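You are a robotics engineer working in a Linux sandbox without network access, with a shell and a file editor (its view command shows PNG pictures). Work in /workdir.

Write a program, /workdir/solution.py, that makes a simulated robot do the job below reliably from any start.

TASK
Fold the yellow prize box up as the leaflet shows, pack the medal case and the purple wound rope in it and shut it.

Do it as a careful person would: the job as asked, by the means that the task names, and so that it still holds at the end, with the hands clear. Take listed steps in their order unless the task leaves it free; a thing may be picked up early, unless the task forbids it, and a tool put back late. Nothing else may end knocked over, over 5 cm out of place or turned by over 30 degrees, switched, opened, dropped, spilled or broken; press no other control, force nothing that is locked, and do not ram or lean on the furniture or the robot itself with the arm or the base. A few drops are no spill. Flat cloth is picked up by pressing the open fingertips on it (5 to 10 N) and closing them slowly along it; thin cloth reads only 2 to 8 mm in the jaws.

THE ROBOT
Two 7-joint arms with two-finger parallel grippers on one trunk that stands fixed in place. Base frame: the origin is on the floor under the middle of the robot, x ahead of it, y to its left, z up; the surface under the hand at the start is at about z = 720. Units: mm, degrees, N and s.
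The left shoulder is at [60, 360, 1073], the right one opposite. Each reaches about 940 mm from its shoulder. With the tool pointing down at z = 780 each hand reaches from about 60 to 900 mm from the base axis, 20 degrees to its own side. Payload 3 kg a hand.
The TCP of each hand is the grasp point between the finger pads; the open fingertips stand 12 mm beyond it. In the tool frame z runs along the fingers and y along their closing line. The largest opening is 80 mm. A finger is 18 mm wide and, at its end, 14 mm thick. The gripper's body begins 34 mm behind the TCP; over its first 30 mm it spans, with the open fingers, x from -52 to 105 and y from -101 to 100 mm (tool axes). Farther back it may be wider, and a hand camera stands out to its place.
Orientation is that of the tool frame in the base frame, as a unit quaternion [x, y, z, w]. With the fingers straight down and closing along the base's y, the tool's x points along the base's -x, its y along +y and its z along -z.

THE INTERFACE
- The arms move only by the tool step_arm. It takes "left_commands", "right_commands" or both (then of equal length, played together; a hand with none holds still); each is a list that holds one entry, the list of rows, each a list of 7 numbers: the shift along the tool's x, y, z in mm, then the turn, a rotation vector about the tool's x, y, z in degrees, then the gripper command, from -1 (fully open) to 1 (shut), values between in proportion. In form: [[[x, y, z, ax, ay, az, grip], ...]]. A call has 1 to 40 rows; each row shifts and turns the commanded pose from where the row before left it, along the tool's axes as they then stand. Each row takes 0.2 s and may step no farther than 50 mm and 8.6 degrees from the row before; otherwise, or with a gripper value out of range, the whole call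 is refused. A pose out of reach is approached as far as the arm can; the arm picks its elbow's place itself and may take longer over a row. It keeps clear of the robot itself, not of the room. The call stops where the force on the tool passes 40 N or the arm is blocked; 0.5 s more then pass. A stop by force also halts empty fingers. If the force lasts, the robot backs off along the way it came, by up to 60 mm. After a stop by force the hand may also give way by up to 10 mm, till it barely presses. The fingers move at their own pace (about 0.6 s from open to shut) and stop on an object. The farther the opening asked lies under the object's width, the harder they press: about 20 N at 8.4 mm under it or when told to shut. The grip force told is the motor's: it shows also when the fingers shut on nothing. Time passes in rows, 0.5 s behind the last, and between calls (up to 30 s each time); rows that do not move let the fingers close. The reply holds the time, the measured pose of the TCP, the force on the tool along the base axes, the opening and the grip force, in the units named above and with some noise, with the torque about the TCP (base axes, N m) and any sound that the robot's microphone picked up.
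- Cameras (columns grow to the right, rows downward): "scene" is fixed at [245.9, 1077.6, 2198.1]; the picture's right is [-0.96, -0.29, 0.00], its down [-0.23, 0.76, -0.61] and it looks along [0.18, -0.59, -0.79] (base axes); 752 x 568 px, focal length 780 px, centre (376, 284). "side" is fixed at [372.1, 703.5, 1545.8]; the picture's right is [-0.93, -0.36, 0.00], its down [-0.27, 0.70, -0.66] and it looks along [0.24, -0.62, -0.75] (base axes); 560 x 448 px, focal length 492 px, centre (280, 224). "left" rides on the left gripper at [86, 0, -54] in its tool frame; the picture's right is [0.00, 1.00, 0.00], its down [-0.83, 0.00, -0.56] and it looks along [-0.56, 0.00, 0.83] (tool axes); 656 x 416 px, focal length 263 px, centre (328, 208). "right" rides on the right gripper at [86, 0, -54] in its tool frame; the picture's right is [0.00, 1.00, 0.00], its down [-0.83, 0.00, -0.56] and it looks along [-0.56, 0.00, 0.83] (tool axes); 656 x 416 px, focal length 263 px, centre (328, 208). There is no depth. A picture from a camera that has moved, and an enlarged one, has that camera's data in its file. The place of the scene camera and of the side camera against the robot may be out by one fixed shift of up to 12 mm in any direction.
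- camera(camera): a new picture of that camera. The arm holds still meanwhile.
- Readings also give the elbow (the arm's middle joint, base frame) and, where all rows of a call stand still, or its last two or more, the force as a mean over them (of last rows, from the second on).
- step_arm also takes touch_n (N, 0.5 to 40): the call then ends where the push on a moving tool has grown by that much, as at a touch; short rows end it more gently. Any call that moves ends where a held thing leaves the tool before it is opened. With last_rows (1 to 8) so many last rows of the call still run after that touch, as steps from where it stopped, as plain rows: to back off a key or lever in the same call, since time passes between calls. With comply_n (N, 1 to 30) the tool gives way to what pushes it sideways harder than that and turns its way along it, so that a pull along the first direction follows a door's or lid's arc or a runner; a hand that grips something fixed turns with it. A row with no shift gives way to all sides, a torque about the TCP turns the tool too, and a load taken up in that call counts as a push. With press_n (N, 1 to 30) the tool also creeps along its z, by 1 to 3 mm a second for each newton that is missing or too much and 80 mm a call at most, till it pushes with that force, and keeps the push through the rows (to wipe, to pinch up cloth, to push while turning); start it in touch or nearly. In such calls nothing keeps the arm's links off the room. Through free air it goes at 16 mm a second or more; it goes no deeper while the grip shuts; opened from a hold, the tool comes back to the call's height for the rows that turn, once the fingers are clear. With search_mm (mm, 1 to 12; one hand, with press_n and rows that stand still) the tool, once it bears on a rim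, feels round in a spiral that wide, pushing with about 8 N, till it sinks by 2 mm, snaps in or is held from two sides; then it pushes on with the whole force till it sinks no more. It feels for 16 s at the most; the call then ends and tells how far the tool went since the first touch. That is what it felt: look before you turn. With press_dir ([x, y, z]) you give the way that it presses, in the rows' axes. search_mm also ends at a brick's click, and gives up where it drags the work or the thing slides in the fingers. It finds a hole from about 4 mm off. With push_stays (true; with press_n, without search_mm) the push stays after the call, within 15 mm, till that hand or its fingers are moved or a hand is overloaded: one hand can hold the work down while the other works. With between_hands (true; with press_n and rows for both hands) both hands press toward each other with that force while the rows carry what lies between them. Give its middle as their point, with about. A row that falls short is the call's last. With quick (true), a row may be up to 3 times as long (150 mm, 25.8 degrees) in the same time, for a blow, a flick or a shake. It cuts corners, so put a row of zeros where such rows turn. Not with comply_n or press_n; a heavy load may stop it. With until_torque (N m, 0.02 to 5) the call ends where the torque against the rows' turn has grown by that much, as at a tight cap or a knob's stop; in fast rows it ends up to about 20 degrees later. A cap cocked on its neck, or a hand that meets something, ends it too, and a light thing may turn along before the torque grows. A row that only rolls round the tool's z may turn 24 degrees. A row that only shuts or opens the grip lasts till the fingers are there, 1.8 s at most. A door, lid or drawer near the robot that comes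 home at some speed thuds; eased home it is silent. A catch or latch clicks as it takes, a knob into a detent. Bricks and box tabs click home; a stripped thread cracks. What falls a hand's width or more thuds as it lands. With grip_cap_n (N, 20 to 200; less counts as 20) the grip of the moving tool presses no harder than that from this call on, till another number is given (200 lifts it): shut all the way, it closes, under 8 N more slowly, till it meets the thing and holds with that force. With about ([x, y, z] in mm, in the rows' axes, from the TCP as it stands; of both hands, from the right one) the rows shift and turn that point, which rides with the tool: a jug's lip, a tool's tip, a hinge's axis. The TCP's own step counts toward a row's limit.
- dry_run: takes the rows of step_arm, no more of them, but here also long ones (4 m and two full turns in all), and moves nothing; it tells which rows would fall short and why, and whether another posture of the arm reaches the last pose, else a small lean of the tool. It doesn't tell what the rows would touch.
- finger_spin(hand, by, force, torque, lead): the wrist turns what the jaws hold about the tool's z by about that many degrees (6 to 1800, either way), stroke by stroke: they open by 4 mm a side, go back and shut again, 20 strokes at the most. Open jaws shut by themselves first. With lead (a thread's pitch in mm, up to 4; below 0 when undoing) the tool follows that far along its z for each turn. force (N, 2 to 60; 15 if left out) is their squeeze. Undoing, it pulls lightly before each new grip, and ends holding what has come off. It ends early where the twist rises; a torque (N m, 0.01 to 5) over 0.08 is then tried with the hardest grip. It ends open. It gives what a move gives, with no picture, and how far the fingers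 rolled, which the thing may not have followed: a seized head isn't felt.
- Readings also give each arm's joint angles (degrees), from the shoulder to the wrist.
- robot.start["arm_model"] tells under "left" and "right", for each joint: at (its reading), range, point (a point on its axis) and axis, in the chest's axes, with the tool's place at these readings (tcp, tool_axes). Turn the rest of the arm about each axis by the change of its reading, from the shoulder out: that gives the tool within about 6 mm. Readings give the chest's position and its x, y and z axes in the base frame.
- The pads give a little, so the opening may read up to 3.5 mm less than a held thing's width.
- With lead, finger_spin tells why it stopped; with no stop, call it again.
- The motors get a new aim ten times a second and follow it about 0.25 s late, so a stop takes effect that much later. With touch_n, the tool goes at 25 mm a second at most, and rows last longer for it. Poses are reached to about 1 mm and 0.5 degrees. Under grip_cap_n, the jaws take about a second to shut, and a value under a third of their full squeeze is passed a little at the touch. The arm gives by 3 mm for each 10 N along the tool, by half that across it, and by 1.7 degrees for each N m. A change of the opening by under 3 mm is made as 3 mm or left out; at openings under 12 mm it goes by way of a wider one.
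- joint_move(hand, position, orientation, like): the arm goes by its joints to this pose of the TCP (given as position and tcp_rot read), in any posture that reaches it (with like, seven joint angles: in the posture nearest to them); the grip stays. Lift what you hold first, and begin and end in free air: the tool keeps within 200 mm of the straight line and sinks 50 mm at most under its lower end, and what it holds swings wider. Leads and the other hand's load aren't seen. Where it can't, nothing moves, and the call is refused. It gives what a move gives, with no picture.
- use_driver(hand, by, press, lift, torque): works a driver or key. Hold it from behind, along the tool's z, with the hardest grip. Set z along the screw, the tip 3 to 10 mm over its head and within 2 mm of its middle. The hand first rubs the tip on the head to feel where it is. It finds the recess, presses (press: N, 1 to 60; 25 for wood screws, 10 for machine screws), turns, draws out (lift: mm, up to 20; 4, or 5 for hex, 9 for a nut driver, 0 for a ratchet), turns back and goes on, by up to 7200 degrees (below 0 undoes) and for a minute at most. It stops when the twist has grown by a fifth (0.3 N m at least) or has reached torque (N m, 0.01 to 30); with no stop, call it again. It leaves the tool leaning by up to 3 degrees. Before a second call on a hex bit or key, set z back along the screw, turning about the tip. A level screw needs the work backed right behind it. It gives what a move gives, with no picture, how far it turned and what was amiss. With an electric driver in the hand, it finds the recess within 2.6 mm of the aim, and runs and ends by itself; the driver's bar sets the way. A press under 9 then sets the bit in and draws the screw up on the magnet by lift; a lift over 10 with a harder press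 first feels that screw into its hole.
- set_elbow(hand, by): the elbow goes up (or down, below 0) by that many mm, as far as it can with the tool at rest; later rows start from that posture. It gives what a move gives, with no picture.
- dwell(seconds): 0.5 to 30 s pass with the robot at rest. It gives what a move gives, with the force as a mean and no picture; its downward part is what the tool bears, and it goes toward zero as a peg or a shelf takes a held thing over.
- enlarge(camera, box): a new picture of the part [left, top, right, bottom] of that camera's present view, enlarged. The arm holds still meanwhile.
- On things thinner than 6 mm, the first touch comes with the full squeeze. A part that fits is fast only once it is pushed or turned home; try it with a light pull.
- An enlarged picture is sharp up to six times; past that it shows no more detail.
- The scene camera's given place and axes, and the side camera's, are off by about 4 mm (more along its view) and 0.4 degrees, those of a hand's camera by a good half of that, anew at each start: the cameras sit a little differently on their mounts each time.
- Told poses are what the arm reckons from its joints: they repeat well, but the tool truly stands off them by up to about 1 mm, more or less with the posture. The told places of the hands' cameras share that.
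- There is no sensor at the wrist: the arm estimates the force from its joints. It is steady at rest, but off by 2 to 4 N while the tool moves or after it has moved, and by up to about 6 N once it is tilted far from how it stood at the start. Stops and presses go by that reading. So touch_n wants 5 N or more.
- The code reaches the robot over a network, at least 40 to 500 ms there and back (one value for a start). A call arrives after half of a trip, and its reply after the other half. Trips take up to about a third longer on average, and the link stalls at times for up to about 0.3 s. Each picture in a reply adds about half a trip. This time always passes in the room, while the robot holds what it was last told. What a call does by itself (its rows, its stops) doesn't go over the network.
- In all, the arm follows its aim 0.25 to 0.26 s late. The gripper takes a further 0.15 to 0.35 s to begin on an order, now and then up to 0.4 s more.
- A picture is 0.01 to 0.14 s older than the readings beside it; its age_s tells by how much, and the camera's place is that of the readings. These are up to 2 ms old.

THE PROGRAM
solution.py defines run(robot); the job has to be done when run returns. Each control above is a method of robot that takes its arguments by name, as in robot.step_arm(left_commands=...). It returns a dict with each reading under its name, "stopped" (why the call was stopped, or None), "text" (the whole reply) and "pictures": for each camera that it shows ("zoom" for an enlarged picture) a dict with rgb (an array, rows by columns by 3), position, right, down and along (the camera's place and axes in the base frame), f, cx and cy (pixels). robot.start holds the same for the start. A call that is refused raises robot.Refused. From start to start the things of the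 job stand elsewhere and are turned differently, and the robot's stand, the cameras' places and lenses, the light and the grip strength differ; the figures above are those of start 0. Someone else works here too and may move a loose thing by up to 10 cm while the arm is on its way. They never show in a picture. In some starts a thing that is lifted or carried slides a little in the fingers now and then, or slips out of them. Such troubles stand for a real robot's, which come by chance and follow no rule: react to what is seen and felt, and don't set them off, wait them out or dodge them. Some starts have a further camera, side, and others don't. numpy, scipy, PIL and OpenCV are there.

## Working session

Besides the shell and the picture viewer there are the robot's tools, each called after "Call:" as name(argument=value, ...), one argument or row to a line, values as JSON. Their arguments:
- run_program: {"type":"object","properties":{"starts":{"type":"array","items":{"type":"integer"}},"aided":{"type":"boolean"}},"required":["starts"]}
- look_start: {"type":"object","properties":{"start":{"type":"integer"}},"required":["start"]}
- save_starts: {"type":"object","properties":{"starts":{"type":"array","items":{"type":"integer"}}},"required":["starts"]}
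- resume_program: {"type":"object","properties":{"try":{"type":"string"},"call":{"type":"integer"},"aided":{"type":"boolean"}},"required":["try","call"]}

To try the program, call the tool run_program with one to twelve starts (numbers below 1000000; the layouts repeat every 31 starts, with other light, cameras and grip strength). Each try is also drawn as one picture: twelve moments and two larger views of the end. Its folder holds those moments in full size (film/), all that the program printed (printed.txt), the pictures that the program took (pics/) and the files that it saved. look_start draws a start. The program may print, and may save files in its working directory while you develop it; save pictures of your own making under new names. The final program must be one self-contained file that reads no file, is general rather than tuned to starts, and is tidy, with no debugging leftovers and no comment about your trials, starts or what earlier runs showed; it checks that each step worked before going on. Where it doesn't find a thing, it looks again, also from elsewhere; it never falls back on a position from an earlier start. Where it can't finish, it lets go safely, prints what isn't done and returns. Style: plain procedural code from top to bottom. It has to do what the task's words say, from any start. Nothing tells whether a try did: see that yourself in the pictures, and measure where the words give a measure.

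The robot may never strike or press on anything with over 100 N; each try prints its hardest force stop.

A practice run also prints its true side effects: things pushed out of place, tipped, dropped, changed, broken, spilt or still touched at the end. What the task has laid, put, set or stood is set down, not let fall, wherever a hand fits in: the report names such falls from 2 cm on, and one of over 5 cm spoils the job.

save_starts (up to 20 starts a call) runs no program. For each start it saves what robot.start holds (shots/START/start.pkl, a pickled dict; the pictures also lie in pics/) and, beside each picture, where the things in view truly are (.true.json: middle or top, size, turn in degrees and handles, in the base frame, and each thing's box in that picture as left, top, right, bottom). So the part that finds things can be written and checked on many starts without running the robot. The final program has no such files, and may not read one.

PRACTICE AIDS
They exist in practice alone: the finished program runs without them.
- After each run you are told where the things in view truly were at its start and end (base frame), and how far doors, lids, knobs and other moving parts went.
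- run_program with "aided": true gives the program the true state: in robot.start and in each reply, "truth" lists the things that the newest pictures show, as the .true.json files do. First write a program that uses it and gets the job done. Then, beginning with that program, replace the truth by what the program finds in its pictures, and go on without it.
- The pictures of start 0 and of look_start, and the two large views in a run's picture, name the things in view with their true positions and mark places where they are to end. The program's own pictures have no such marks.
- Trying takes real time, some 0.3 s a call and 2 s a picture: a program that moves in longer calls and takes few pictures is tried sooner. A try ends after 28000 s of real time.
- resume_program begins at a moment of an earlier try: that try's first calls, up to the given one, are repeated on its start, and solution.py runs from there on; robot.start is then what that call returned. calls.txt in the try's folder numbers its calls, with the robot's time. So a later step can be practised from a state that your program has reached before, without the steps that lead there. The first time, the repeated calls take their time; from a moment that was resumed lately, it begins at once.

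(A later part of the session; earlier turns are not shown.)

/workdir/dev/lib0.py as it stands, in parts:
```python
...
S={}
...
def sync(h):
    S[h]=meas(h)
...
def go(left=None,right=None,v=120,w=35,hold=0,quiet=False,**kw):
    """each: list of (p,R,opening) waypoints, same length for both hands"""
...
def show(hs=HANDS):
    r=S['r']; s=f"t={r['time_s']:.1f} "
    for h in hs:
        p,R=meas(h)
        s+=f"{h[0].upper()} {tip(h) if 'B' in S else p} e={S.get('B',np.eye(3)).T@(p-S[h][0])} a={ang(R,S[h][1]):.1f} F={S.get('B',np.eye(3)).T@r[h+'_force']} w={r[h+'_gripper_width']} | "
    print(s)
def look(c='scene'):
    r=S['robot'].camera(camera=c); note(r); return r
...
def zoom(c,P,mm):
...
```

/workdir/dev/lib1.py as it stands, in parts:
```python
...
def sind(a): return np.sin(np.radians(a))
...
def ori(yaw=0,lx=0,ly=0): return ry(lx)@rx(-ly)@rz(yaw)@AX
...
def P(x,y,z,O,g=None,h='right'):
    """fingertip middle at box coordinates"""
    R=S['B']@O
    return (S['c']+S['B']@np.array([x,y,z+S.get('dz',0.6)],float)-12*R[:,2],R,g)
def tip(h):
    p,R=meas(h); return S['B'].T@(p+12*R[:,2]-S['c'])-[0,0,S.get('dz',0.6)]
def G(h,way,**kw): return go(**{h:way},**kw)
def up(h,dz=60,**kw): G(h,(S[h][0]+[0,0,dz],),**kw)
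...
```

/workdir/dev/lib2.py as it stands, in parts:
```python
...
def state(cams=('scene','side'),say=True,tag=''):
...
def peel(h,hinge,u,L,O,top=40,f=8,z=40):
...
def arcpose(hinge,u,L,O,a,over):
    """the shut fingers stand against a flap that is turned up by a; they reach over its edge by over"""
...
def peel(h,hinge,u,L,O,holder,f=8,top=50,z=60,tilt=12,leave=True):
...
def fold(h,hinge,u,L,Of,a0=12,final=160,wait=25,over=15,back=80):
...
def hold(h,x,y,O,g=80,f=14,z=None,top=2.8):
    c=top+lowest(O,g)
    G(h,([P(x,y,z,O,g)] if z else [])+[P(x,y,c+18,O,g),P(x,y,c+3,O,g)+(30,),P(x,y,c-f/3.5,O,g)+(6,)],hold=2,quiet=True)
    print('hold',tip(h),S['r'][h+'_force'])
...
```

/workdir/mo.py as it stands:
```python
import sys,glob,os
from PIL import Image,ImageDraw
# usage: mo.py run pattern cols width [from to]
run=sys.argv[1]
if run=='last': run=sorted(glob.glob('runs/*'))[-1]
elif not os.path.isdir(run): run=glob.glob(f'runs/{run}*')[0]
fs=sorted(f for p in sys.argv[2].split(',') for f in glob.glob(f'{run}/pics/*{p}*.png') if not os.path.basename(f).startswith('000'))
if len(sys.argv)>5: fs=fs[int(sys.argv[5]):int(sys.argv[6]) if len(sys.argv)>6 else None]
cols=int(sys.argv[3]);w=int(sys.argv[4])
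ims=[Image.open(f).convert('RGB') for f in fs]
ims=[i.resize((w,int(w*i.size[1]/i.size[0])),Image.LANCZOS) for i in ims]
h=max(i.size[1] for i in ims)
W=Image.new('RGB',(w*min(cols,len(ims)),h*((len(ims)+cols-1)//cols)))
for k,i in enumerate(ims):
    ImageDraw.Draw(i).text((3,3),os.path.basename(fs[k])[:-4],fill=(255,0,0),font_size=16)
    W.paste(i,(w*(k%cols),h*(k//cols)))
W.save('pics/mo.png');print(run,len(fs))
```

```bash
cd /workdir; head -8 runs/041_start18/printed.txt; grep -l "STOP" runs/*/printed.txt | while read f; do echo $f; grep -B2 "STOP" $f | cut -c1-170 | head -12; done | tail -80
```

```text
 [] t=97 box [476.4 -18.3] -1.2 tilt 0 front=3
start 97.0 [-1.6, -0.4, -0.3] [-3.4, 5.6, 13.7] [ -31.3   42.6   44.6  135.6  -42.3   12.3 -132.9] [310.0, -443.9, 1265.9]
waited 104.5 [-1.5, -0.5, -0.3] [-3.1, 5.1, 13.6] [ -31.3   42.6   44.6  135.6  -42.3   12.3 -132.9] [310.0, -443.9, 1265.9]
out 105.9 [0.8, -0.5, 0.2] [-3.2, 5.8, 13.9] [ -37.7   42.2   46.   138.   -42.8   12.8 -136.9] [298.1, -468.9, 1269.0]
15 106.8 [0.6, 0.4, -0.3] [-2.1, 2.6, 11.9] [ -32.5   39.1   43.4  136.8  -43.3   15.2 -132.8] [298.0, -444.0, 1281.1]
10 107.8 [0.0, 0.1, -0.3] [-2.2, 4.3, 12.5] [ -27.8   36.6   41.1  135.6  -44.1   18.6 -129.2] [296.0, -423.2, 1290.0]
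5 108.7 [0.9, 0.9, -0.2] [-2.3, 2.7, 12.3] [ -23.    34.4   38.7  134.6  -45.4   22.4 -125.3] [293.0, -402.9, 1296.9]
0 109.7 [-0.6, -0.4, 0.7] [-2.6, 4.4, 12.9] [ -19.1   33.3   37.   133.   -46.3   27.  -122.3] [291.9, -387.9, 1300.7]
runs/015_start18/printed.txt
t=50.1 R [ 91.5 185.8  40.6] e=[-1.2  0.5 -0.4] a=0.3 F=[ 1.6 -1.3  0.2] w=2.6 q=[  -2   56   34   88  -27   57 -141] |  
 [pinched] t=50 box [463.6  21. ] -90.1 tilt 0 wingR=90
STOP stopped in row 17 (left hand): the force on the tool passed its limit at 40 N (the reading
runs/019_start18/printed.txt
 [] t=12 box [462.1  18.8] -89.9 tilt 0 
STOP stopped in row 8 (right hand): the force on the tool passed its limit at 40 N (the reading
runs/023_start18/printed.txt
edge -0.8 z0 2.0
t=50.1 R [  41.9 -125.1   36.7] e=[ -7.3  -7.2 -12.5] a=0.5 F=[-0.1  1.6 -1.1] w=0.0 q=[ 12  24  18 145 -30  14 -78] |  stopped in row 10 (left hand): the force on the to
STOP stopped in row 10 (left hand): the force on the tool passed its limit at 40 N (the reading
runs/024_start18/printed.txt
 [] t=31 box [480.5  11. ] -45.1 tilt 0 topR=1
t=45.0 L [-4.5 28.   6.9] e=[0.1 0.  0. ] a=0.2 F=[-4.5  1.9 18. ] w=79.8 q=[  35   38   -3  117   44   39 -141] | R [  42.4 -137.1    1.6] e=[ 0.4 -0.1  0.6] a=0.2 F=[-1
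STOP stopped in row 7 (left hand): the force on the tool passed its limit at 40 N (the readings
runs/028_start18/printed.txt
  1 [  42.3 -134.9    1.5] [-0.1 -3.2 -0.9] [-4.3 40.3  6.9] [-6.3 -1.8 20. ]
  3 [  42.5 -134.2    1.4] [ 2.1 -5.7 -0.5] [-4.1 40.9  6.6] [-5.7 -0.  19.5]
STOP stopped in row 5 (left hand): the force on the tool passed its limit at 40 N (the readings
--
 [] t=84 box [496.2  27.2] -44.0 tilt 0 
hold [-3.8 92.3  7.3] [0.5, 0.5, -0.3]
STOP stopped in row 10 (right hand): the force on the tool passed its limit at 40 N (the readin
runs/029_start18/printed.txt
 [] t=31 box [480.5  11. ] -45.1 tilt 0 topR=1
hold [-4.2 40.3  7. ] [-1.5, 2.0, 12.4]
 1: R 1.1 -2N L 0.0 0N 12N | 3: R 2.4 -3N L 0.8 1N 11N | 5: R 3.5 -5N L 1.6 2N 11N | 7: R 5.4 -6N L 2.6 4N 11N | 9: R 6.8 -9N L 3.2 6N 11N |STOP stopped in row 3 (left ha
runs/033_start18/printed.txt
STOP stopped in row 22 (right hand): the force on the tool passed
runs/034_start18/printed.txt
STOP stopped in row 8 (right hand): the force on the tool passed 
runs/035_start18/printed.txt
 [peeled] t=103 box [476.9 -18.4] -1.0 tilt 0 front=8
hold [-4.7 37.5  4.9] [-6.0, 3.5, 14.7]
STOP stopped in row 3 (left hand): the force on the tool passed i
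runs/037_start18/printed.txt
 [after] t=99 box [476.6 -18.8] -1.4 tilt 0 
hold [-4.8  4.3  4.7] [-4.8, 3.2, 14.4]
STOP stopped in row 3 (left hand): the force on the tool passed i
runs/038_start18/printed.txt
 touch 0.1 edge -1.5 z 0.9 off 8.6
 [lifted] t=97 box [476.4 -18.3] -1.2 tilt 0 front=3
STOP stopped in row 7 (left hand): the force on the tool passed i
runs/040_start18/printed.txt
start [  39.5 -106.6   44.8] [-1.6, -0.4, -0.3] [-4.6  3.5  4.8] [-3.4, 5.6, 13.7] [ 23.6  38.4  15.9 126.9   0.6   9.  -56.8]
out [  39.  -143.3   44.7] [1.9, 0.2, 0.3] [-4.6  3.5  4.8] [-3.0, 5.7, 13.0] [ 23.6  38.4  15.9 126.9   0.6   9.  -56.8]
STOP stopped in row 3 (left hand): the force on the tool passed i
```

```bash
cd /workdir; cat > dev/e18.py <<'E'
def job(robot):
    state(); S['lax']=1; h='right'; S['rightg']=0
    hinge=np.array([42,-55.5]);u=np.array([0,-1.]);L=66.8;O=ori(90);u3=np.array([*u,0])
    at=lambda r,zz,O=O,x=0:P(*(hinge+u*(r+13)+[x,0]),zz,O,0)
    def rep(t):
        r=S['r']; print(t,r['time_s'],tip('right'),r['right_force'],r['left_force'])
    rep('start')
    p=S[h][0]+S['B']@u3*37
    G(h,[(p,)],v=60,quiet=True); rep('out')
    r=G(h,at(L+5,45),v=60,quiet=True); rep('45'); print(r['text'][:900])
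    for x in (-5,-10,-20):
        r=G(h,at(L+5,45,O,x),v=20,quiet=True); rep(x)
    for rr in (0,-5,-10,-15):
        r=G(h,at(L+rr,45,O,-20),v=20,quiet=True); rep(rr)
        if r['stopped']: print(r['text'][:300]); break
E
./m dev/e18.py
```

```text
(no output)
```

Call:
resume_program(
  try="runs/038_start18",
  call=61,
  aided=true,
)

```text
start 18: the program ran to its end; ended at 108 s after 11 calls; force stops 1, the hardest at 40 N; side effects: prize box is still touched; picture: runs/042_start18/film.png
truly, at the start (base frame, mm): yellow prize box middle [506.0, 49.0, 721.0], turned -82.0 degrees; medal case middle [592.0, -296.0, 728.0], turned 169.0 degrees; yellow prize box inside top [510.0, 50.0, 723.0], turned -82.0 degrees; purple wound rope middle [644.0, 465.0, 736.0], turned -83.0 degrees; yellow prize box right inner wall middle [534.0, -159.0, 721.0], turned to 0.0 degrees (shut 90.0, open 0.0); yellow prize box right wall top middle [529.0, -123.0, 721.0], turned to 0.0 degrees (shut 90.0, open 0.0); yellow prize box right outer wall middle [524.0, -86.0, 721.0], turned to -0.0 degrees (shut 90.0, open 0.0); yellow prize box right front ear middle [436.0, -86.0, 721.0], turned to -0.0 degrees (shut 90.0, open 0.0); yellow prize box right back ear middle [609.0, -63.0, 721.0], turned to 0.0 degrees (shut 90.0, open 0.0); yellow prize box left inner wall middle [479.0, 258.0, 721.0], turned to 0.0 degrees (shut 90.0, open 0.0); yellow prize box left wall top middle [484.0, 222.0, 721.0], turned to 0.0 degrees (shut 90.0, open 0.0); yellow prize box right lid wing middle [696.0, -43.0, 721.0], turned to 0.0 degrees (shut 90.0, open 0.0); yellow prize box left back ear middle [577.0, 184.0, 721.0], turned to 0.0 degrees (shut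 90.0, open 0.0); yellow prize box left outer wall middle [488.0, 185.0, 721.0], turned to -0.0 degrees (shut 90.0, open 0.0); yellow prize box front wall middle [418.0, 38.0, 721.0], turned to 0.0 degrees (shut 90.0, open 0.0); yellow prize box left lid wing middle [666.0, 188.0, 721.0], turned to 0.0 degrees (shut 90.0, open 0.0)
truly, at the end (base frame, mm): yellow prize box middle [477.0, -18.0, 721.0], turned -1.0 degrees; medal case middle [592.0, -296.0, 728.0], turned 169.0 degrees; yellow prize box inside top [477.0, -14.0, 723.0], turned -1.0 degrees; purple wound rope middle [644.0, 465.0, 736.0], turned -83.0 degrees; yellow prize box front wall middle [475.0, -107.0, 723.0], turned to 3.1 degrees (shut 90.0, open 0.0); yellow prize box back wall middle [479.0, 71.0, 722.0], turned to 0.0 degrees (shut 90.0, open 0.0); yellow prize box right front ear middle [600.0, -108.0, 723.0], turned to 0.1 degrees (shut 90.0, open 0.0); yellow prize box left outer wall middle [340.0, -15.0, 722.0], turned to 0.1 degrees (shut 90.0, open 0.0); yellow prize box right outer wall middle [614.0, -21.0, 722.0], turned to 0.0 degrees (shut 90.0, open 0.0); yellow prize box left back ear middle [354.0, 72.0, 722.0], turned to 0.3 degrees (shut 90.0, open 0.0); yellow prize box left front ear middle [351.0, -103.0, 723.0], turned to 0.1 degrees (shut 90.0, open 0.0); yellow prize box right back ear middle [603.0, 67.0, 722.0], turned to 0.2 degrees (shut 90.0, open 0.0); yellow prize box left wall top middle [303.0, -15.0, 722.0], turned to 0.4 degrees (shut 90.0, open 0.0); yellow prize box lid middle [480.0, 158.0, 722.0], turned to -0.0 degrees (shut 90.0, open 0.0); yellow prize box right wall top middle [651.0, -22.0, 722.0], turned to 0.5 degrees (shut 90.0, open 0.0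); yellow prize box left lid wing middle [364.0, 161.0, 722.0], turned to 0.3 degrees (shut 90.0, open 0.0)
truly, parts that move: yellow prize box right inner wall turns from 90 (shut) to 0 (open) degrees: 0 at the start, 0 to 0 on the way, 0 at the end; yellow prize box right wall top turns from 90 (shut) to 0 (open) degrees: 0 at the start, 0 to 0.5 on the way, 0.5 at the end; yellow prize box right outer wall turns from 90 (shut) to 0 (open) degrees: -0 at the start, -0 to -0 on the way, 0 at the end; yellow prize box right front ear turns from 90 (shut) to 0 (open) degrees: -0 at the start, -0 to 0.1 on the way, 0.1 at the end; yellow prize box right back ear turns from 90 (shut) to 0 (open) degrees: 0 at the start, 0 to 0.2 on the way, 0.2 at the end; yellow prize box left inner wall turns from 90 (shut) to 0 (open) degrees: 0 at the start, 0 to 0 on the way, 0 at the end; yellow prize box left wall top turns from 90 (shut) to 0 (open) degrees: 0 at the start, 0 to 0.4 on the way, 0.4 at the end; yellow prize box right lid wing turns from 90 (shut) to 0 (open) degrees: 0 at the start, 0 to 0 on the way, 0 at the end
 [] t=97 box [476.4 -18.3] -1.2 tilt 0 front=3
start 97.0 [  39.5 -106.6   44.8] [-1.6, -0.4, -0.3] [-3.4, 5.6, 13.7]
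out 99.1 [  38.4 -143.4   44.8] [2.5, 0.6, 0.5] [-3.0, 5.9, 13.7]
45 100.3 [  42.  -141.8   44.3] [1.1, 0.1, -1.1] [-2.4, 3.2, 12.6]
time_s: 100.3
left_position: [472.1, -12.5, 737.1]
left_tcp_rot: [0.714, 0.692, -0.075, 0.073]
left_force: [-2.4, 3.2, 12.6]
left_wrist_torque: [0.09, -0.14, 0.06]
left_gripper_width: 79.8
left_grasp_force: 0.6
left_joint angles: [23.6, 38.4, 15.9, 126.9, 0.6, 9.0, -56.8]
left_elbow: [287.9, 236.1, 1270.9]
right_position: [515.4, -161.0, 776.9]
right_tcp_rot: [1.0, -0.012, 0.002, -0.001]
right_force: [1.1, 0.1, -1.1]
right_wrist_torque: [0.11, 0.27, 0.16]
right_gripper_width: 0.0
right_grasp_force: 0.0
right_joint angles: [-18.8, 33.2, 36.5, 133.1, -46.7, 26.5, -122.2]
right_elbow: [292.0, -386.9, 1301.0]
right joints allow a turn about the tool's z of: [310.0, -100.0]
chest position: [-0.4, -0.2, 1073.0]
chest axes: [[1.0, 0.0001, 0.0003], [-0.0001, 1.0, 0.0001], [-0.0003, -0.0001, 1.0]]
stops so far: 1, the hardest at 40 N
-5 101.4 [  36.2 -140.5   44.2] [-0.3, 1.3, -0.5] [-2.8, 4.7, 13.6]
-10 102.4 [  32.1 -140.1   44.8] [-0.1, -0.3, 0.4] [-2.8, 4.7, 13.2]
-20 103.7 [  21.7 -140.5   44.4] [-0.7, 0.7, 1.2] [-2.8, 4.5, 13.3]
0 104.8 [  21.9 -135.1   44.7] [-1.1, 0.7, -0.5] [-2.5, 4.2, 12.6]
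-5 105.8 [  21.7 -130.5   44.7] [1.3, 1.0, 0.2] [-2.7, 4.4, 13.2]
-10 106.9 [  21.9 -127.6   44.3] [0.3, -6.6, 0.3] [-2.5, 4.8, 13.3]
STOP stopped in row 2 (left hand): the force on the tool passed i
-15 107.9 [  22.1 -126.8   44.6] [-0.2, -0.6, -0.5] [2.4, -0.2, -0.3]
time_s: 107.9
left_position: [472.3, -11.8, 737.5]
left_tcp_rot: [0.712, 0.692, -0.085, 0.083]
left_force: [2.4, -0.2, -0.3]
left_wrist_torque: [0.09, 0.16, -0.14]
left_gripper_width: 79.8
left_grasp_force: 0.0
left_joint angles: [20.9, 38.8, 18.2, 127.5, 1.1, 7.8, -58.3]
left_elbow: [293.1, 242.9,
```

```bash
cd /workdir; cat > dev/e13.py <<'E'
def bail(h,u):
    S['lax']=1
    o='left' if h=='right' else 'right'
    sync(h);sync(o)
    p=S[h][0]+S['B']@[*u,0]*40
    G(h,[(p,),(p+[0,0,60],)],quiet=True,v=60); up(o,40,quiet=True); S['lax']=0
def front():
    OL=ori(-180,0,12)
    go(left=[P(-20,150,100,ori(-135),80),P(-5,60,80,OL,80),P(-5,5,40,OL,80)],right=[P(40,-150,100,ori(45),0),P(45,-145,80,ori(90),0),P(45,-145,60,ori(90),0)],quiet=True)
    for k in range(6):
        a=S['A']['front']
        if a>84: break
        try:
            if a<12:
                peel('right',(42,-55.5),(0,-1),66.8,ori(90),lambda:hold('left',-5,8,OL,80,21))
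                up('left',20,quiet=True)
            else:
                hold('left',-5,38,OL,80,21)
                fold('right',(42,-55.5),(0,-1),66.8,lambda a:ori(0,0,-30),a0=a)
                up('left',100,quiet=True)
        except Short: bail('right',(0,-1))
        state(tag='round')
def job(robot):
    S['dbg']=1
    state()
    front()
E
./m dev/e13.py
```

```text
(no output)
```

Call:
resume_program(
  try="runs/034_start18",
  call=50,
  aided=true,
)

```text
start 18: the program ran to its end; ended at 177 s after 60 calls; force stops 5, the hardest at 53 N; side effects: none; picture: runs/043_start18/film.png
truly, at the start (base frame, mm): yellow prize box middle [506.0, 49.0, 721.0], turned -82.0 degrees; medal case middle [592.0, -296.0, 728.0], turned 169.0 degrees; yellow prize box inside top [510.0, 50.0, 723.0], turned -82.0 degrees; purple wound rope middle [644.0, 465.0, 736.0], turned -83.0 degrees; yellow prize box right inner wall middle [534.0, -159.0, 721.0], turned to 0.0 degrees (shut 90.0, open 0.0); yellow prize box right wall top middle [529.0, -123.0, 721.0], turned to 0.0 degrees (shut 90.0, open 0.0); yellow prize box right outer wall middle [524.0, -86.0, 721.0], turned to -0.0 degrees (shut 90.0, open 0.0); yellow prize box right front ear middle [436.0, -86.0, 721.0], turned to -0.0 degrees (shut 90.0, open 0.0); yellow prize box right back ear middle [609.0, -63.0, 721.0], turned to 0.0 degrees (shut 90.0, open 0.0); yellow prize box left inner wall middle [479.0, 258.0, 721.0], turned to 0.0 degrees (shut 90.0, open 0.0); yellow prize box left wall top middle [484.0, 222.0, 721.0], turned to 0.0 degrees (shut 90.0, open 0.0); yellow prize box right lid wing middle [696.0, -43.0, 721.0], turned to 0.0 degrees (shut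 90.0, open 0.0); yellow prize box left back ear middle [577.0, 184.0, 721.0], turned to 0.0 degrees (shut 90.0, open 0.0); yellow prize box left outer wall middle [488.0, 185.0, 721.0], turned to -0.0 degrees (shut 90.0, open 0.0); yellow prize box front wall middle [418.0, 38.0, 721.0], turned to 0.0 degrees (shut 90.0, open 0.0); yellow prize box left lid wing middle [666.0, 188.0, 721.0], turned to 0.0 degrees (shut 90.0, open 0.0)
truly, at the end (base frame, mm): yellow prize box middle [482.0, 14.0, 722.0], turned 2.0 degrees; medal case middle [592.0, -296.0, 728.0], turned 169.0 degrees; yellow prize box inside top [482.0, 18.0, 723.0], turned 2.0 degrees; purple wound rope middle [644.0, 465.0, 736.0], turned -83.0 degrees; yellow prize box back wall middle [479.0, 103.0, 721.0], turned to 0.0 degrees (shut 90.0, open 0.0); yellow prize box front wall middle [485.0, -60.0, 749.0], turned to 56.9 degrees (shut 90.0, open 0.0); yellow prize box left back ear middle [354.0, 96.0, 722.0], turned to 1.0 degrees (shut 90.0, open 0.0); yellow prize box left outer wall middle [345.0, 8.0, 722.0], turned to 0.0 degrees (shut 90.0, open 0.0); yellow prize box right front ear middle [610.0, -54.0, 748.0], turned to -0.8 degrees (shut 90.0, open 0.0); yellow prize box right back ear middle [603.0, 106.0, 722.0], turned to 0.8 degrees (shut 90.0, open 0.0); yellow prize box right outer wall middle [619.0, 19.0, 722.0], turned to 0.4 degrees (shut 90.0, open 0.0); yellow prize box left front ear middle [361.0, -65.0, 748.0], turned to -0.8 degrees (shut 90.0, open 0.0); yellow prize box lid middle [475.0, 190.0, 722.0], turned to 0.0 degrees (shut 90.0, open 0.0); yellow prize box left wall top middle [309.0, 7.0, 722.0], turned to 0.2 degrees (shut 90.0, open 0.0); yellow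 prize box right wall top middle [656.0, 21.0, 722.0], turned to -0.1 degrees (shut 90.0, open 0.0); yellow prize box left lid wing middle [358.0, 185.0, 722.0], turned to 0.3 degrees (shut 90.0, open 0.0)
truly, parts that move: yellow prize box right inner wall turns from 90 (shut) to 0 (open) degrees: 0 at the start, -0.3 to 0 on the way, -0.3 at the end; yellow prize box right wall top turns from 90 (shut) to 0 (open) degrees: 0 at the start, -0.1 to 0.5 on the way, -0.1 at the end; yellow prize box right outer wall turns from 90 (shut) to 0 (open) degrees: -0 at the start, -0 to 0.4 on the way, 0.4 at the end; yellow prize box right front ear turns from 90 (shut) to 0 (open) degrees: -0 at the start, -1.5 to 0.1 on the way, -0.8 at the end; yellow prize box right back ear turns from 90 (shut) to 0 (open) degrees: 0 at the start, 0 to 0.8 on the way, 0.8 at the end; yellow prize box left inner wall turns from 90 (shut) to 0 (open) degrees: 0 at the start, 0 to 0 on the way, 0 at the end; yellow prize box left wall top turns from 90 (shut) to 0 (open) degrees: 0 at the start, 0 to 0.4 on the way, 0.2 at the end; yellow prize box right lid wing turns from 90 (shut) to 0 (open) degrees: 0 at the start, 0 to 0.2 on the way, 0.2 at the end
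 [] t=75 box [476.  -20.2] -1.8 tilt 0 
hold [-5.   8.   4.9] [-5.0, 4.1, 14.1]
 touch 0.0 edge -0.5 z 0.8 off 10.0
 [lifted] t=97 box [476.3 -19.6] -1.8 tilt 0 front=3
 [slipped] t=100 box [476.4 -19.6] -1.8 tilt 0 front=3
 touch 0.0 edge 0.1 z 0.2 off -2.0
 [lifted] t=107 box [476.6 -19.6] -1.8 tilt 0 front=44
 [round] t=110 box [476.3 -19.6] -1.8 tilt 0 front=18
hold [-4.6 37.3  4.6] [-4.7, 4.1, 15.0]
t=122.5 L [-3.9 37.8  4.9] e=[ 1.1 -0.3  6.5] a=0.5 F=[-4.3  5.3 16.7] w=79.8 | R [ 41.9 -63.9  49.5] e=[-0.  -0.2  1.5] a=0.2 F=[ 0.6 -6.3 -1.3] w=0.0 | 
 [90] t=122 box [477.2 -18.9] -1.4 tilt 2 back=2 front=87
t=125.3 L [-4.3 36.9  4.6] e=[ 1.3 -0.4  6.2] a=0.5 F=[-3.7  4.6 15.2] w=79.8 | R [ 41.7 -33.6  41.6] e=[-0.3 -0.2  1.1] a=0.2 F=[-0.5 -4.9 -2.1] w=0.0 | 
 [125] t=125 box [477.6 -19.1] -1.4 tilt 0 front=125
STOP stopped in row 6 (left hand): the force on the tool passed i
 [round] t=131 box [479.3 -10.1] 0.8 tilt 0 bearL=1 fearL=-1 fearR=-1 front=72
hold [-4.4 37.7  4.7] [-4.1, 3.6, 16.1]
STOP stopped in row 7 (right hand): the force on the tool passed 
 [round] t=140 box [479.7  -4.9] 1.2 tilt 0 bearL=1 bearR=1 fearL=-1 fearR=-2 front=59
hold [-4.5 37.3  4.7] [-5.9, 3.6, 17.3]
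STOP stopped in row 10 (right hand): the force on the tool passed
 [round] t=151 box [481.1  -3.9] 1.7 tilt 0 bearL=1 bearR=1 fearL=-1 fearR=-1 front=57
hold [-4.5 37.3  4.8] [-2.7, 5.0, 15.8]
t=159.0 L [-4.4 37.2  4.8] e=[ 0.6 -0.8  6.3] a=0.3 F=[-2.2  4.9 15.5] w=79.8 | R [ 42.1 -63.9  47.8] e=[ 0.1 -0.1 -0.2] a=0.4 F=[-0.5 -0.4 -0.5] w=0.0 | 
 [90] t=159 box [481.1  -3.9] 1.6 tilt 0 bearL=1 bearR=1 fearL=-1 fearR=-1 front=91
t=161.7 L [-4.4 37.2  4.8] e=[ 0.6 -0.8  6.3] a=0.3 F=[-2.1  4.9 15.5] w=79.8 | R [ 41.8 -33.5  40.1] e=[-0.3 -0.1 -0.4] a=0.4 F=[ 1.1 -2.  -1.2] w=0.0 | 
 [125] t=162 box [481.1  -4. ] 1.7 tilt 0 bearL=1 bearR=1 fearL=-1 fearR=-1 front=126
STOP stopped in row 5 (left hand): the force on the tool passed i
 [round] t=167 box [482.1   1.9] 2.3 tilt 0 bearL=1 bearR=1 fearL=-1 fearR=-1 front=74
hold [-5.9 37.1  4.7] [-4.8, 4.0, 19.1]
STOP stopped in row 7 (right hand): the force on the tool passed 
 [round] t=176 box [482.2  13.7] 2.4 tilt 0 bearL=1 bearR=1 fearL=-1 fearR=-1 front=57
```

```bash
cd /workdir; awk '$2>105 && $2<132' runs/043_start18/calls.txt | tr '\n' ';'; cat > dev/e18.py <<'E'
def job(robot):
    state(); S['lax']=1; h='right'; S['rightg']=0
    hinge=np.array([42,-55.5]);u=np.array([0,-1.]);L=66.8;O=ori(0,0,-30)
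    way=lambda a: P(*arcpose(hinge,u,L,O,a,15),O,0)
    for a in range(130,166,4):
        r=G(h,way(a),v=30,quiet=True)
        state(('scene',),say=False)
        print(a,S['A']['front'],tip('right'),S['B'].T@r['right_force'],tip('left'),S['B'].T@r['left_force'],S['c'][:2])
        if r['stopped']: print(r['stopped']); break
        if a in(142,154): zoom('side',S['c']+[0,-10,50],110); look('left')
E
./m dev/e18.py
```

```text
66 107.1 s step_arm;67 107.3 s camera;68 109.2 s step_arm;69 110.0 s step_arm;70 110.2 s camera;71 110.4 s camera;72 114.2 s step_arm;73 118.2 s step_arm;74 122.5 s step_arm;75 122.7 s camera;76 125.3 s step_arm;77 125.4 s camera;78 127.3 s step_arm;79 129.8 s step_arm;80 130.8 s step_arm;81 131.0 s camera;82 131.3 s camera;
```

Call:
resume_program(
  try="runs/043_start18",
  call=77,
  aided=true,
)

```text
start 18: the program ran to its end; ended at 135 s after 19 calls; force stops 1, the hardest at 40 N; side effects: prize box is still touched; prize box front is still touched; picture: runs/044_start18/film.png
truly, at the start (base frame, mm): yellow prize box middle [506.0, 49.0, 721.0], turned -82.0 degrees; medal case middle [592.0, -296.0, 728.0], turned 169.0 degrees; yellow prize box inside top [510.0, 50.0, 723.0], turned -82.0 degrees; purple wound rope middle [644.0, 465.0, 736.0], turned -83.0 degrees; yellow prize box right inner wall middle [534.0, -159.0, 721.0], turned to 0.0 degrees (shut 90.0, open 0.0); yellow prize box right wall top middle [529.0, -123.0, 721.0], turned to 0.0 degrees (shut 90.0, open 0.0); yellow prize box right outer wall middle [524.0, -86.0, 721.0], turned to -0.0 degrees (shut 90.0, open 0.0); yellow prize box right front ear middle [436.0, -86.0, 721.0], turned to -0.0 degrees (shut 90.0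, open 0.0); yellow prize box right back ear middle [609.0, -63.0, 721.0], turned to 0.0 degrees (shut 90.0, open 0.0); yellow prize box left inner wall middle [479.0, 258.0, 721.0], turned to 0.0 degrees (shut 90.0, open 0.0); yellow prize box left wall top middle [484.0, 222.0, 721.0], turned to 0.0 degrees (shut 90.0, open 0.0); yellow prize box right lid wing middle [696.0, -43.0, 721.0], turned to 0.0 degrees (shut 90.0, open 0.0); yellow prize box left back ear middle [577.0, 184.0, 721.0], turned to 0.0 degrees (shut 90.0, open 0.0); yellow prize box left outer wall middle [488.0, 185.0, 721.0], turned to -0.0 degrees (shut 90.0, open 0.0); yellow prize box front wall middle [418.0, 38.0, 721.0], turned to 0.0 degrees (shut 90.0, open 0.0); yellow prize box left lid wing middle [666.0, 188.0, 721.0], turned to 0.0 degrees (shut 90.0, open 0.0)
truly, at the end (base frame, mm): yellow prize box middle [481.0, -10.0, 721.0], turned 2.0 degrees; medal case middle [592.0, -296.0, 728.0], turned 169.0 degrees; yellow prize box inside top [481.0, -6.0, 723.0], turned 2.0 degrees; purple wound rope middle [644.0, 465.0, 736.0], turned -83.0 degrees; yellow prize box front wall middle [482.0, -39.0, 742.0], turned to 141.1 degrees (shut 90.0, open 0.0); yellow prize box back wall middle [478.0, 79.0, 722.0], turned to 0.0 degrees (shut 90.0, open 0.0); yellow prize box right front ear middle [606.0, -39.0, 747.0], turned to -14.7 degrees (shut 90.0, open 0.0); yellow prize box right outer wall middle [618.0, -4.0, 722.0], turned to 0.3 degrees (shut 90.0, open 0.0); yellow prize box left back ear middle [353.0, 73.0, 722.0], turned to 0.9 degrees (shut 90.0, open 0.0); yellow prize box left front ear middle [359.0, -49.0, 747.0], turned to -14.7 degrees (shut 90.0, open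 0.0); yellow prize box left outer wall middle [344.0, -15.0, 722.0], turned to 0.2 degrees (shut 90.0, open 0.0); yellow prize box right wall top middle [655.0, -3.0, 722.0], turned to 0.2 degrees (shut 90.0, open 0.0); yellow prize box right back ear middle [602.0, 83.0, 722.0], turned to 0.4 degrees (shut 90.0, open 0.0); yellow prize box lid middle [474.0, 166.0, 722.0], turned to -0.0 degrees (shut 90.0, open 0.0); yellow prize box left wall top middle [307.0, -17.0, 722.0], turned to 0.2 degrees (shut 90.0, open 0.0); yellow prize box right inner wall middle [691.0, -1.0, 722.0], turned to -0.1 degrees (shut 90.0, open 0.0)
truly, parts that move: yellow prize box right inner wall turns from 90 (shut) to 0 (open) degrees: 0 at the start, -0.1 to 0 on the way, -0.1 at the end; yellow prize box right wall top turns from 90 (shut) to 0 (open) degrees: 0 at the start, 0 to 0.5 on the way, 0.2 at the end; yellow prize box right outer wall turns from 90 (shut) to 0 (open) degrees: -0 at the start, -0 to 0.3 on the way, 0.3 at the end; yellow prize box right front ear turns from 90 (shut) to 0 (open) degrees: -0 at the start, -20.2 to 0.1 on the way, -14.7 at the end; yellow prize box right back ear turns from 90 (shut) to 0 (open) degrees: 0 at the start, 0 to 0.4 on the way, 0.4 at the end; yellow prize box left inner wall turns from 90 (shut) to 0 (open) degrees: 0 at the start, 0 to 0 on the way, 0 at the end; yellow prize box left wall top turns from 90 (shut) to 0 (open) degrees: 0 at the start, 0 to 0.4 on the way, 0.2 at the end; yellow prize box right lid wing turns from 90 (shut) to 0 (open) degrees: 0 at the start, 0 to 0.2 on the way, 0.2 at the end
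 [] t=125 box [477.7 -19.1] -1.4 tilt 0 front=125
130 130.1 [ 41.4 -29.5  38.8] [ 1.5 -4.1  1.2] [-4.7 37.3  4.7] [-3.7  4.3 15.5] [477.7 -19.1]
134 134.0 [ 41.7 -26.4  37.1] [ 0.5 -4.3  1.9] [-4.7 37.2  4.7] [-3.7  4.6 15.6] [477.7 -19. ]
138 136.5 [ 41.8 -24.7  35.7] [-0.7 -8.   0.1] [-4.7 37.1  4.7] [-3.3  4.7 14.9] [477.7 -18.9]
142 138.7 [ 41.6 -22.5  34.4] [-1.1 -6.6  2.5] [-4.7 36.5  4.7] [-2.9  4.3 14.8] [478.4 -18.1]
146 142.1 [ 41.1 -20.5  32.3] [  0.4 -10.1   2.7] [-4.7 35.3  4.6] [-2.7  4.9 14.5] [479.  -16.4]
150 144.1 [ 41.3 -18.8  30.9] [  0.1 -10.9   5.3] [-5.3 33.5  4.6] [-2.3  7.9 16.1] [480.8 -13.5]
STOP stopped in row 2 (left hand): the force on the tool passed i
154 141.2 [ 41.6 -21.1  32.5] [ 1.6 -1.3  3.5] [-5.6 30.4  4.9] [1.1 1.  0.7] [481.1  -9.8]
stopped in row 2 (left hand): the force on the tool passed its limit at 40 N (the readings are from after the stop); the commanded pose is now the measured one
```

```bash
cd /workdir; python3 mo.py last zoom,left 2 700
```

```text
runs/044_start18 2
```

View /workdir/pics/mo.png

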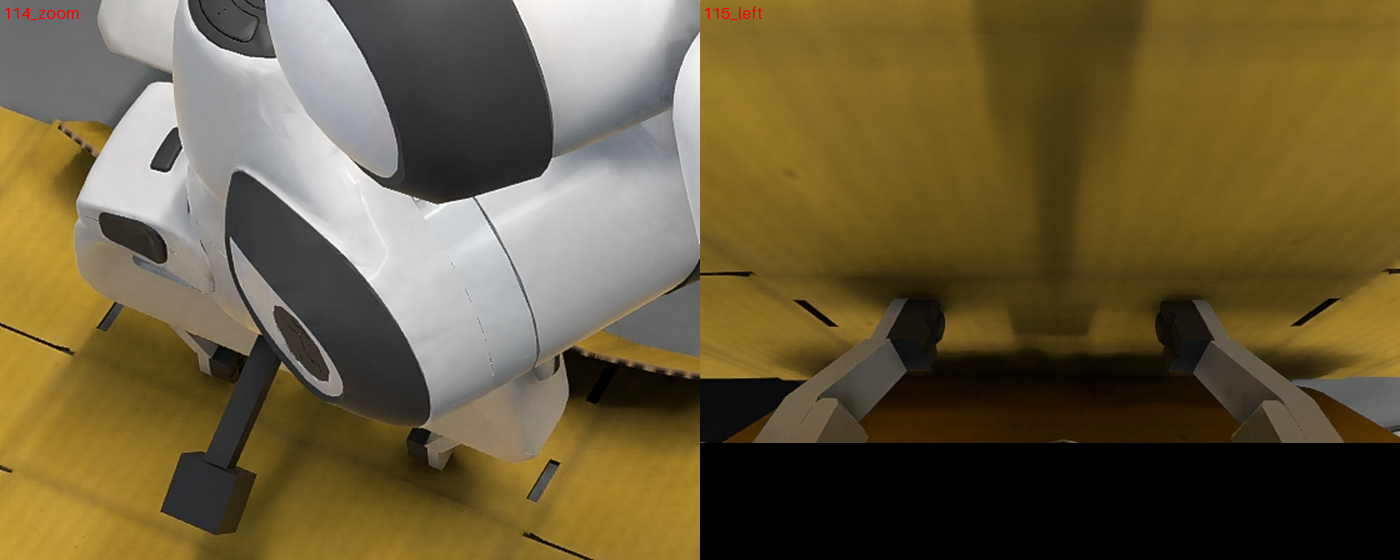

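```bash
cd /workdir; cat >> dev/lib2.py <<'E'
def fold(h,hinge,u,L,Of,a0=12,final=156,wait=25,over=10,back=80,shrink=.25):
    hinge=np.array(hinge,float);u=np.array(u,float);dbg=S.get('dbg');u3=np.array([*u,0])
    way=lambda a: P(*arcpose(hinge,u,L,Of(a),a,min(over+shrink*max(0,a-112),L*sind(min(a,90))-5)),Of(a),0)
    a0=min(a0,max(a0-8,15))
    p,R,_=way(a0); p=p+S['B']@u3*8
    G(h,[(p+[0,0,40]+S['B']@u3*8,R,0),(p+[0,0,12],R,0),(p,R,0,30)],quiet=True)
    for b0,b1 in (((a0,125),(130,140),(145,final)) if dbg else ((a0,final),)):
        if b0>final: break
        G(h,[way(a) for a in [*np.arange(b0,min(b1,final),5),min(b1,final)]],v=50,hold=2,quiet=True)
        if dbg: show();state(('scene',),tag=b1)
    G(h,(None,),hold=wait,quiet=True)
    way=lambda a: P(*arcpose(hinge,u,L,Of(a),a,over+shrink*max(0,final-112)),Of(a),0)
    G(h,[way(a) for a in np.arange(final,back-1,-5)],v=50,quiet=True)
    p=S[h][0]+S['B']@u3*15
    G(h,[(p,),(p+[0,0,40],)],quiet=True)
E
cat > dev/e18.py <<'E'
def job(robot):
    S['dbg']=1;state(); S['rightg']=0
    OL=ori(-180,0,12)
    hold('left',-5,38,OL,80,21)
    fold('right',(42,-55.5),(0,-1),66.8,lambda a:ori(0,0,-30),a0=S['A']['front'])
    up('left',100,quiet=True)
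    state(tag='done')
    G('right',(None,),hold=39,quiet=True);G('right',(None,),hold=39,quiet=True)
    state(tag='later')
E
./m dev/e18.py
```

```text
(no output)
```

Call:
resume_program(
  try="runs/043_start18",
  call=71,
  aided=true,
)

```text
start 18: the program ran to its end; ended at 160 s after 20 calls; force stops 0; side effects: none; picture: runs/045_start18/film.png
truly, at the start (base frame, mm): yellow prize box middle [506.0, 49.0, 721.0], turned -82.0 degrees; medal case middle [592.0, -296.0, 728.0], turned 169.0 degrees; yellow prize box inside top [510.0, 50.0, 723.0], turned -82.0 degrees; purple wound rope middle [644.0, 465.0, 736.0], turned -83.0 degrees; yellow prize box right inner wall middle [534.0, -159.0, 721.0], turned to 0.0 degrees (shut 90.0, open 0.0); yellow prize box right wall top middle [529.0, -123.0, 721.0], turned to 0.0 degrees (shut 90.0, open 0.0); yellow prize box right outer wall middle [524.0, -86.0, 721.0], turned to -0.0 degrees (shut 90.0, open 0.0); yellow prize box right front ear middle [436.0, -86.0, 721.0], turned to -0.0 degrees (shut 90.0, open 0.0); yellow prize box right back ear middle [609.0, -63.0, 721.0], turned to 0.0 degrees (shut 90.0, open 0.0); yellow prize box left inner wall middle [479.0, 258.0, 721.0], turned to 0.0 degrees (shut 90.0, open 0.0); yellow prize box left wall top middle [484.0, 222.0, 721.0], turned to 0.0 degrees (shut 90.0, open 0.0); yellow prize box right lid wing middle [696.0, -43.0, 721.0], turned to 0.0 degrees (shut 90.0, open 0.0); yellow prize box left back ear middle [577.0, 184.0, 721.0], turned to 0.0 degrees (shut 90.0, open 0.0); yellow prize box left outer wall middle [488.0, 185.0, 721.0], turned to -0.0 degrees (shut 90.0, open 0.0); yellow prize box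 front wall middle [418.0, 38.0, 721.0], turned to 0.0 degrees (shut 90.0, open 0.0); yellow prize box left lid wing middle [666.0, 188.0, 721.0], turned to 0.0 degrees (shut 90.0, open 0.0)
truly, at the end (base frame, mm): yellow prize box middle [479.0, -17.0, 722.0], turned 0.0 degrees; medal case middle [592.0, -296.0, 728.0], turned 169.0 degrees; yellow prize box inside top [479.0, -13.0, 723.0], turned 0.0 degrees; purple wound rope middle [644.0, 465.0, 736.0], turned -83.0 degrees; yellow prize box front wall middle [479.0, -74.0, 755.0], turned to 87.5 degrees (shut 90.0, open 0.0); yellow prize box right front ear middle [603.0, -81.0, 753.0], turned to -15.9 degrees (shut 90.0, open 0.0); yellow prize box back wall middle [480.0, 72.0, 722.0], turned to 0.0 degrees (shut 90.0, open 0.0); yellow prize box right outer wall middle [616.0, -17.0, 722.0], turned to 0.4 degrees (shut 90.0, open 0.0); yellow prize box left back ear middle [355.0, 71.0, 722.0], turned to 0.7 degrees (shut 90.0, open 0.0); yellow prize box left front ear middle [355.0, -80.0, 753.0], turned to -15.9 degrees (shut 90.0, open 0.0); yellow prize box left outer wall middle [342.0, -16.0, 722.0], turned to 0.5 degrees (shut 90.0, open 0.0); yellow prize box lid middle [480.0, 160.0, 722.0], turned to -0.0 degrees (shut 90.0, open 0.0); yellow prize box right back ear middle [604.0, 70.0, 722.0], turned to 0.3 degrees (shut 90.0, open 0.0); yellow prize box right wall top middle [653.0, -17.0, 722.0], turned to 0.2 degrees (shut 90.0, open 0.0); yellow prize box left wall top middle [305.0, -16.0, 722.0], turned to 0.3 degrees (shut 90.0, open 0.0); yellow prize box left lid wing middle [363.0, 160.0, 722.0], turned to 0.3 degrees (shut 90.0, open 0.0)
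truly, parts that move: yellow prize box right inner wall turns from 90 (shut) to 0 (open) degrees: 0 at the start, -0.1 to 0 on the way, -0.1 at the end; yellow prize box right wall top turns from 90 (shut) to 0 (open) degrees: 0 at the start, 0 to 0.5 on the way, 0.2 at the end; yellow prize box right outer wall turns from 90 (shut) to 0 (open) degrees: -0 at the start, -0 to 0.4 on the way, 0.4 at the end; yellow prize box right front ear turns from 90 (shut) to 0 (open) degrees: -0 at the start, -33.2 to 0.1 on the way, -15.9 at the end; yellow prize box right back ear turns from 90 (shut) to 0 (open) degrees: 0 at the start, 0 to 0.3 on the way, 0.3 at the end; yellow prize box left inner wall turns from 90 (shut) to 0 (open) degrees: 0 at the start, 0 to 0 on the way, 0 at the end; yellow prize box left wall top turns from 90 (shut) to 0 (open) degrees: 0 at the start, 0 to 0.4 on the way, 0.3 at the end; yellow prize box right lid wing turns from 90 (shut) to 0 (open) degrees: 0 at the start, 0 to 0.2 on the way, 0.2 at the end
 [] t=110 box [476.3 -19.6] -1.8 tilt 0 front=18
hold [-4.4 37.3  4.8] [-4.4, 2.8, 14.9]
t=124.4 L [-3.4 37.7  4.7] e=[ 1.6 -0.4  6.2] a=0.5 F=[-2.7  2.7 14. ] w=79.8 | R [ 42.3 -32.2  44.1] e=[0.4 0.2 2.1] a=0.4 F=[ 1.8 -0.3  2.8] w=0.0 | 
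 [125] t=124 box [477.5 -19.4] -1.4 tilt 0 front=124
t=126.3 L [-4.3 37.5  4.7] e=[ 1.6 -0.4  6.2] a=0.5 F=[-2.6  2.7 14. ] w=79.8 | R [ 41.9 -23.4  34.9] e=[-0.  -0.4  2.9] a=0.4 F=[ 0.5 -4.4  5.5] w=0.0 | 
 [140] t=126 box [477.6 -19.5] -1.4 tilt 0 fearL=-6 fearR=-6 front=138
t=128.5 L [-4.3 38.7  4.8] e=[1.7 0.8 6.4] a=0.6 F=[-1.9  5.7 14.4] w=79.8 | R [ 43.  -14.6  27.7] e=[ 1.  -3.4  4.3] a=0.2 F=[ -0.9 -10.2   8.1] w=0.0 | 
 [156] t=128 box [479.  -17.4] -0.5 tilt 0 fearL=-28 fearR=-28 front=148
 [done] t=142 box [479.2 -16.8] -0.2 tilt 0 bearL=1 fearL=-16 fearR=-16 front=88
 [later] t=159 box [479.2 -16.8] -0.2 tilt 0 bearL=1 fearL=-16 fearR=-16 front=88
```

```bash
cd /workdir; tail -8 runs/045_start18/calls.txt | tr '\n' ';'; cat >> dev/lib2.py <<'E'
def bail(h,u):
    S['lax']=1
    o='left' if h=='right' else 'right'
    sync(h);sync(o)
    p=S[h][0]+S['B']@[*u,0]*40
    G(h,[(p,),(p+[0,0,60],)],quiet=True,v=60); up(o,40,quiet=True); S['lax']=0
def backear(s):
    OL=ori(-180,0,14); n='bear'+'RL'[s<0]; O=ori(0,0,-4)
    go(left=[P(-25*s,155,110,OL,80),P(-25*s,155,40,OL,80)],right=[P(170*s,80,110,O,0),P(170*s,80,60,O,0)],quiet=True)
    for k in range(4):
        a=S['A'][n]
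        if a>82: break
        try:
            if a<14:
                peel('right',(100*s,82),(s,0),50,ori(0),lambda:hold('left',-25*s,155,OL,80,17),top=50,tilt=10)
            else:
                hold('left',-25*s,155,OL,80,17)
                fold('right',(100*s,82),(s,0),50,lambda a:ori(0),a0=a,final=160,over=8,shrink=.15)
        except Short: bail('right',(s,0))
        up('left',20,quiet=True)
        state(tag='round')
    go(left=(S['left'][0]+[0,0,70],),right=(S['right'][0]*[1,1,0]+[0,0,840],),quiet=True)
E
cat > dev/e18.py <<'E'
def job(robot):
    S['dbg']=1;state(); S['rightg']=0
    backear(1); backear(-1)
E
./m dev/e18.py
```

```text
84 139.9 s step_arm;85 141.5 s step_arm;86 141.7 s camera;87 141.9 s camera;88 150.6 s step_arm;89 159.3 s step_arm;90 159.5 s camera;91 159.7 s camera;
```

Call:
resume_program(
  try="runs/045_start18",
  call=85,
  aided=true,
)

```text
start 18: the program ran to its end; ended at 195 s after 33 calls; force stops 1, the hardest at 54 N; side effects: none; picture: runs/046_start18/film.png
truly, at the start (base frame, mm): yellow prize box middle [506.0, 49.0, 721.0], turned -82.0 degrees; medal case middle [592.0, -296.0, 728.0], turned 169.0 degrees; yellow prize box inside top [510.0, 50.0, 723.0], turned -82.0 degrees; purple wound rope middle [644.0, 465.0, 736.0], turned -83.0 degrees; yellow prize box right inner wall middle [534.0, -159.0, 721.0], turned to 0.0 degrees (shut 90.0, open 0.0); yellow prize box right wall top middle [529.0, -123.0, 721.0], turned to 0.0 degrees (shut 90.0, open 0.0); yellow prize box right outer wall middle [524.0, -86.0, 721.0], turned to -0.0 degrees (shut 90.0, open 0.0); yellow prize box right front ear middle [436.0, -86.0, 721.0], turned to -0.0 degrees (shut 90.0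, open 0.0); yellow prize box right back ear middle [609.0, -63.0, 721.0], turned to 0.0 degrees (shut 90.0, open 0.0); yellow prize box left inner wall middle [479.0, 258.0, 721.0], turned to 0.0 degrees (shut 90.0, open 0.0); yellow prize box left wall top middle [484.0, 222.0, 721.0], turned to 0.0 degrees (shut 90.0, open 0.0); yellow prize box right lid wing middle [696.0, -43.0, 721.0], turned to 0.0 degrees (shut 90.0, open 0.0); yellow prize box left back ear middle [577.0, 184.0, 721.0], turned to 0.0 degrees (shut 90.0, open 0.0); yellow prize box left outer wall middle [488.0, 185.0, 721.0], turned to -0.0 degrees (shut 90.0, open 0.0); yellow prize box front wall middle [418.0, 38.0, 721.0], turned to 0.0 degrees (shut 90.0, open 0.0); yellow prize box left lid wing middle [666.0, 188.0, 721.0], turned to 0.0 degrees (shut 90.0, open 0.0)
truly, at the end (base frame, mm): yellow prize box middle [478.0, -17.0, 722.0], turned 0.0 degrees; medal case middle [592.0, -296.0, 728.0], turned 169.0 degrees; yellow prize box inside top [478.0, -13.0, 723.0], turned 0.0 degrees; purple wound rope middle [644.0, 465.0, 736.0], turned -83.0 degrees; yellow prize box lid middle [479.0, 160.0, 721.0], turned to 0.0 degrees (shut 90.0, open 0.0); yellow prize box back wall middle [479.0, 72.0, 722.0], turned to -0.0 degrees (shut 90.0, open 0.0); yellow prize box right back ear middle [575.0, 70.0, 746.0], turned to 97.0 degrees (shut 90.0, open 0.0); yellow prize box left lid wing middle [362.0, 160.0, 722.0], turned to 0.3 degrees (shut 90.0, open 0.0); yellow prize box tuck flap middle [480.0, 243.0, 722.0], turned to 0.1 degrees (shut 90.0, open 0.0); yellow prize box front wall middle [478.0, -74.0, 755.0], turned to 87.5 degrees (shut 90.0, open 0.0); yellow prize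 box left back ear middle [354.0, 72.0, 722.0], turned to 0.7 degrees (shut 90.0, open 0.0); yellow prize box right lid wing middle [596.0, 159.0, 722.0], turned to 0.2 degrees (shut 90.0, open 0.0); yellow prize box right outer wall middle [615.0, -18.0, 722.0], turned to 0.3 degrees (shut 90.0, open 0.0); yellow prize box right front ear middle [601.0, -81.0, 753.0], turned to -15.8 degrees (shut 90.0, open 0.0); yellow prize box left outer wall middle [341.0, -16.0, 722.0], turned to 0.4 degrees (shut 90.0, open 0.0); yellow prize box left front ear middle [354.0, -80.0, 753.0], turned to -15.8 degrees (shut 90.0, open 0.0)
truly, parts that move: yellow prize box right inner wall turns from 90 (shut) to 0 (open) degrees: 0 at the start, -0.1 to 0 on the way, -0.1 at the end; yellow prize box right wall top turns from 90 (shut) to 0 (open) degrees: 0 at the start, 0 to 0.5 on the way, 0.2 at the end; yellow prize box right outer wall turns from 90 (shut) to 0 (open) degrees: -0 at the start, -0 to 0.4 on the way, 0.3 at the end; yellow prize box right front ear turns from 90 (shut) to 0 (open) degrees: -0 at the start, -33.2 to 0.1 on the way, -15.8 at the end; yellow prize box right back ear turns from 90 (shut) to 0 (open) degrees: 0 at the start, 0 to 163.9 on the way, 97 at the end; yellow prize box left inner wall turns from 90 (shut) to 0 (open) degrees: 0 at the start, 0 to 0 on the way, 0 at the end; yellow prize box left wall top turns from 90 (shut) to 0 (open) degrees: 0 at the start, 0 to 0.4 on the way, 0.3 at the end; yellow prize box right lid wing turns from 90 (shut) to 0 (open) degrees: 0 at the start, 0 to 0.2 on the way, 0.2 at the end
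 [] t=142 box [479.2 -16.8] -0.2 tilt 0 bearL=1 fearL=-16 fearR=-16 front=88
hold [-24.5 155.5   4.9] [-3.0, 1.5, 13.5]
 touch 0.1 edge 0.9 z 2.1 off -2.3
 [lifted] t=160 box [478.  -17.1] -0.4 tilt 0 bearL=1 bearR=46 fearL?=-16 fearR=-16 front?=88
 [round] t=163 box [478. -17.] -0.4 tilt 0 bearL=1 bearR=19 fearL?=-16 fearR=-16 front?=88
hold [-24.7 155.8   4.8] [-3.5, 3.1, 15.7]
t=173.9 L [-24.7 155.7   4.8] e=[0.3 0.7 5. ] a=0.3 F=[-3.4  3.1 15.6] w=79.8 | R [88.8 84.2 33.9] e=[-2.7  2.2 -0.7] a=0.4 F=[ 0.9 -0.1  0.1] w=0.0 | 
 [125] t=174 box [477.9 -17.1] -0.4 tilt 0 bearL=1 bearR=130 fearL?=-16 fearR=-16 front=88
t=175.8 L [-24.7 155.8   4.8] e=[0.3 0.7 5. ] a=0.3 F=[-3.3  3.1 15.6] w=79.8 | R [82.7 84.4 25.4] e=[-2.5  2.3 -1.2] a=0.5 F=[ 0.8 -0.9  0.1] w=0.0 | 
 [140] t=176 box [477.9 -17.2] -0.4 tilt 0 bearL=1 bearR=145 fearL?=-16 fearR=-16 front=88
t=177.9 L [-24.6 155.8   4.8] e=[0.4 0.7 5. ] a=0.3 F=[-3.3  3.1 15.5] w=79.8 | R [78.3 83.8 13.6] e=[-2.5  1.7 -1. ] a=0.5 F=[0.4 0.8 1.9] w=0.0 | 
 [160] t=178 box [478.  -17.2] -0.4 tilt 0 bearL=1 bearR=164 fearL?=-16 fearR=-16 front=88
 [round] t=190 box [478.  -16.9] -0.4 tilt 0 bearL=1 bearR=97 fearL?=-16 fearR=-16 front?=88
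STOP stopped in row 8 (left hand): the force on the tool passed i
 [FAILED] t=195 box [478.  -16.9] -0.4 tilt 0 bearL=1 bearR=97 fearL=-16 fearR=-16 front=88
```

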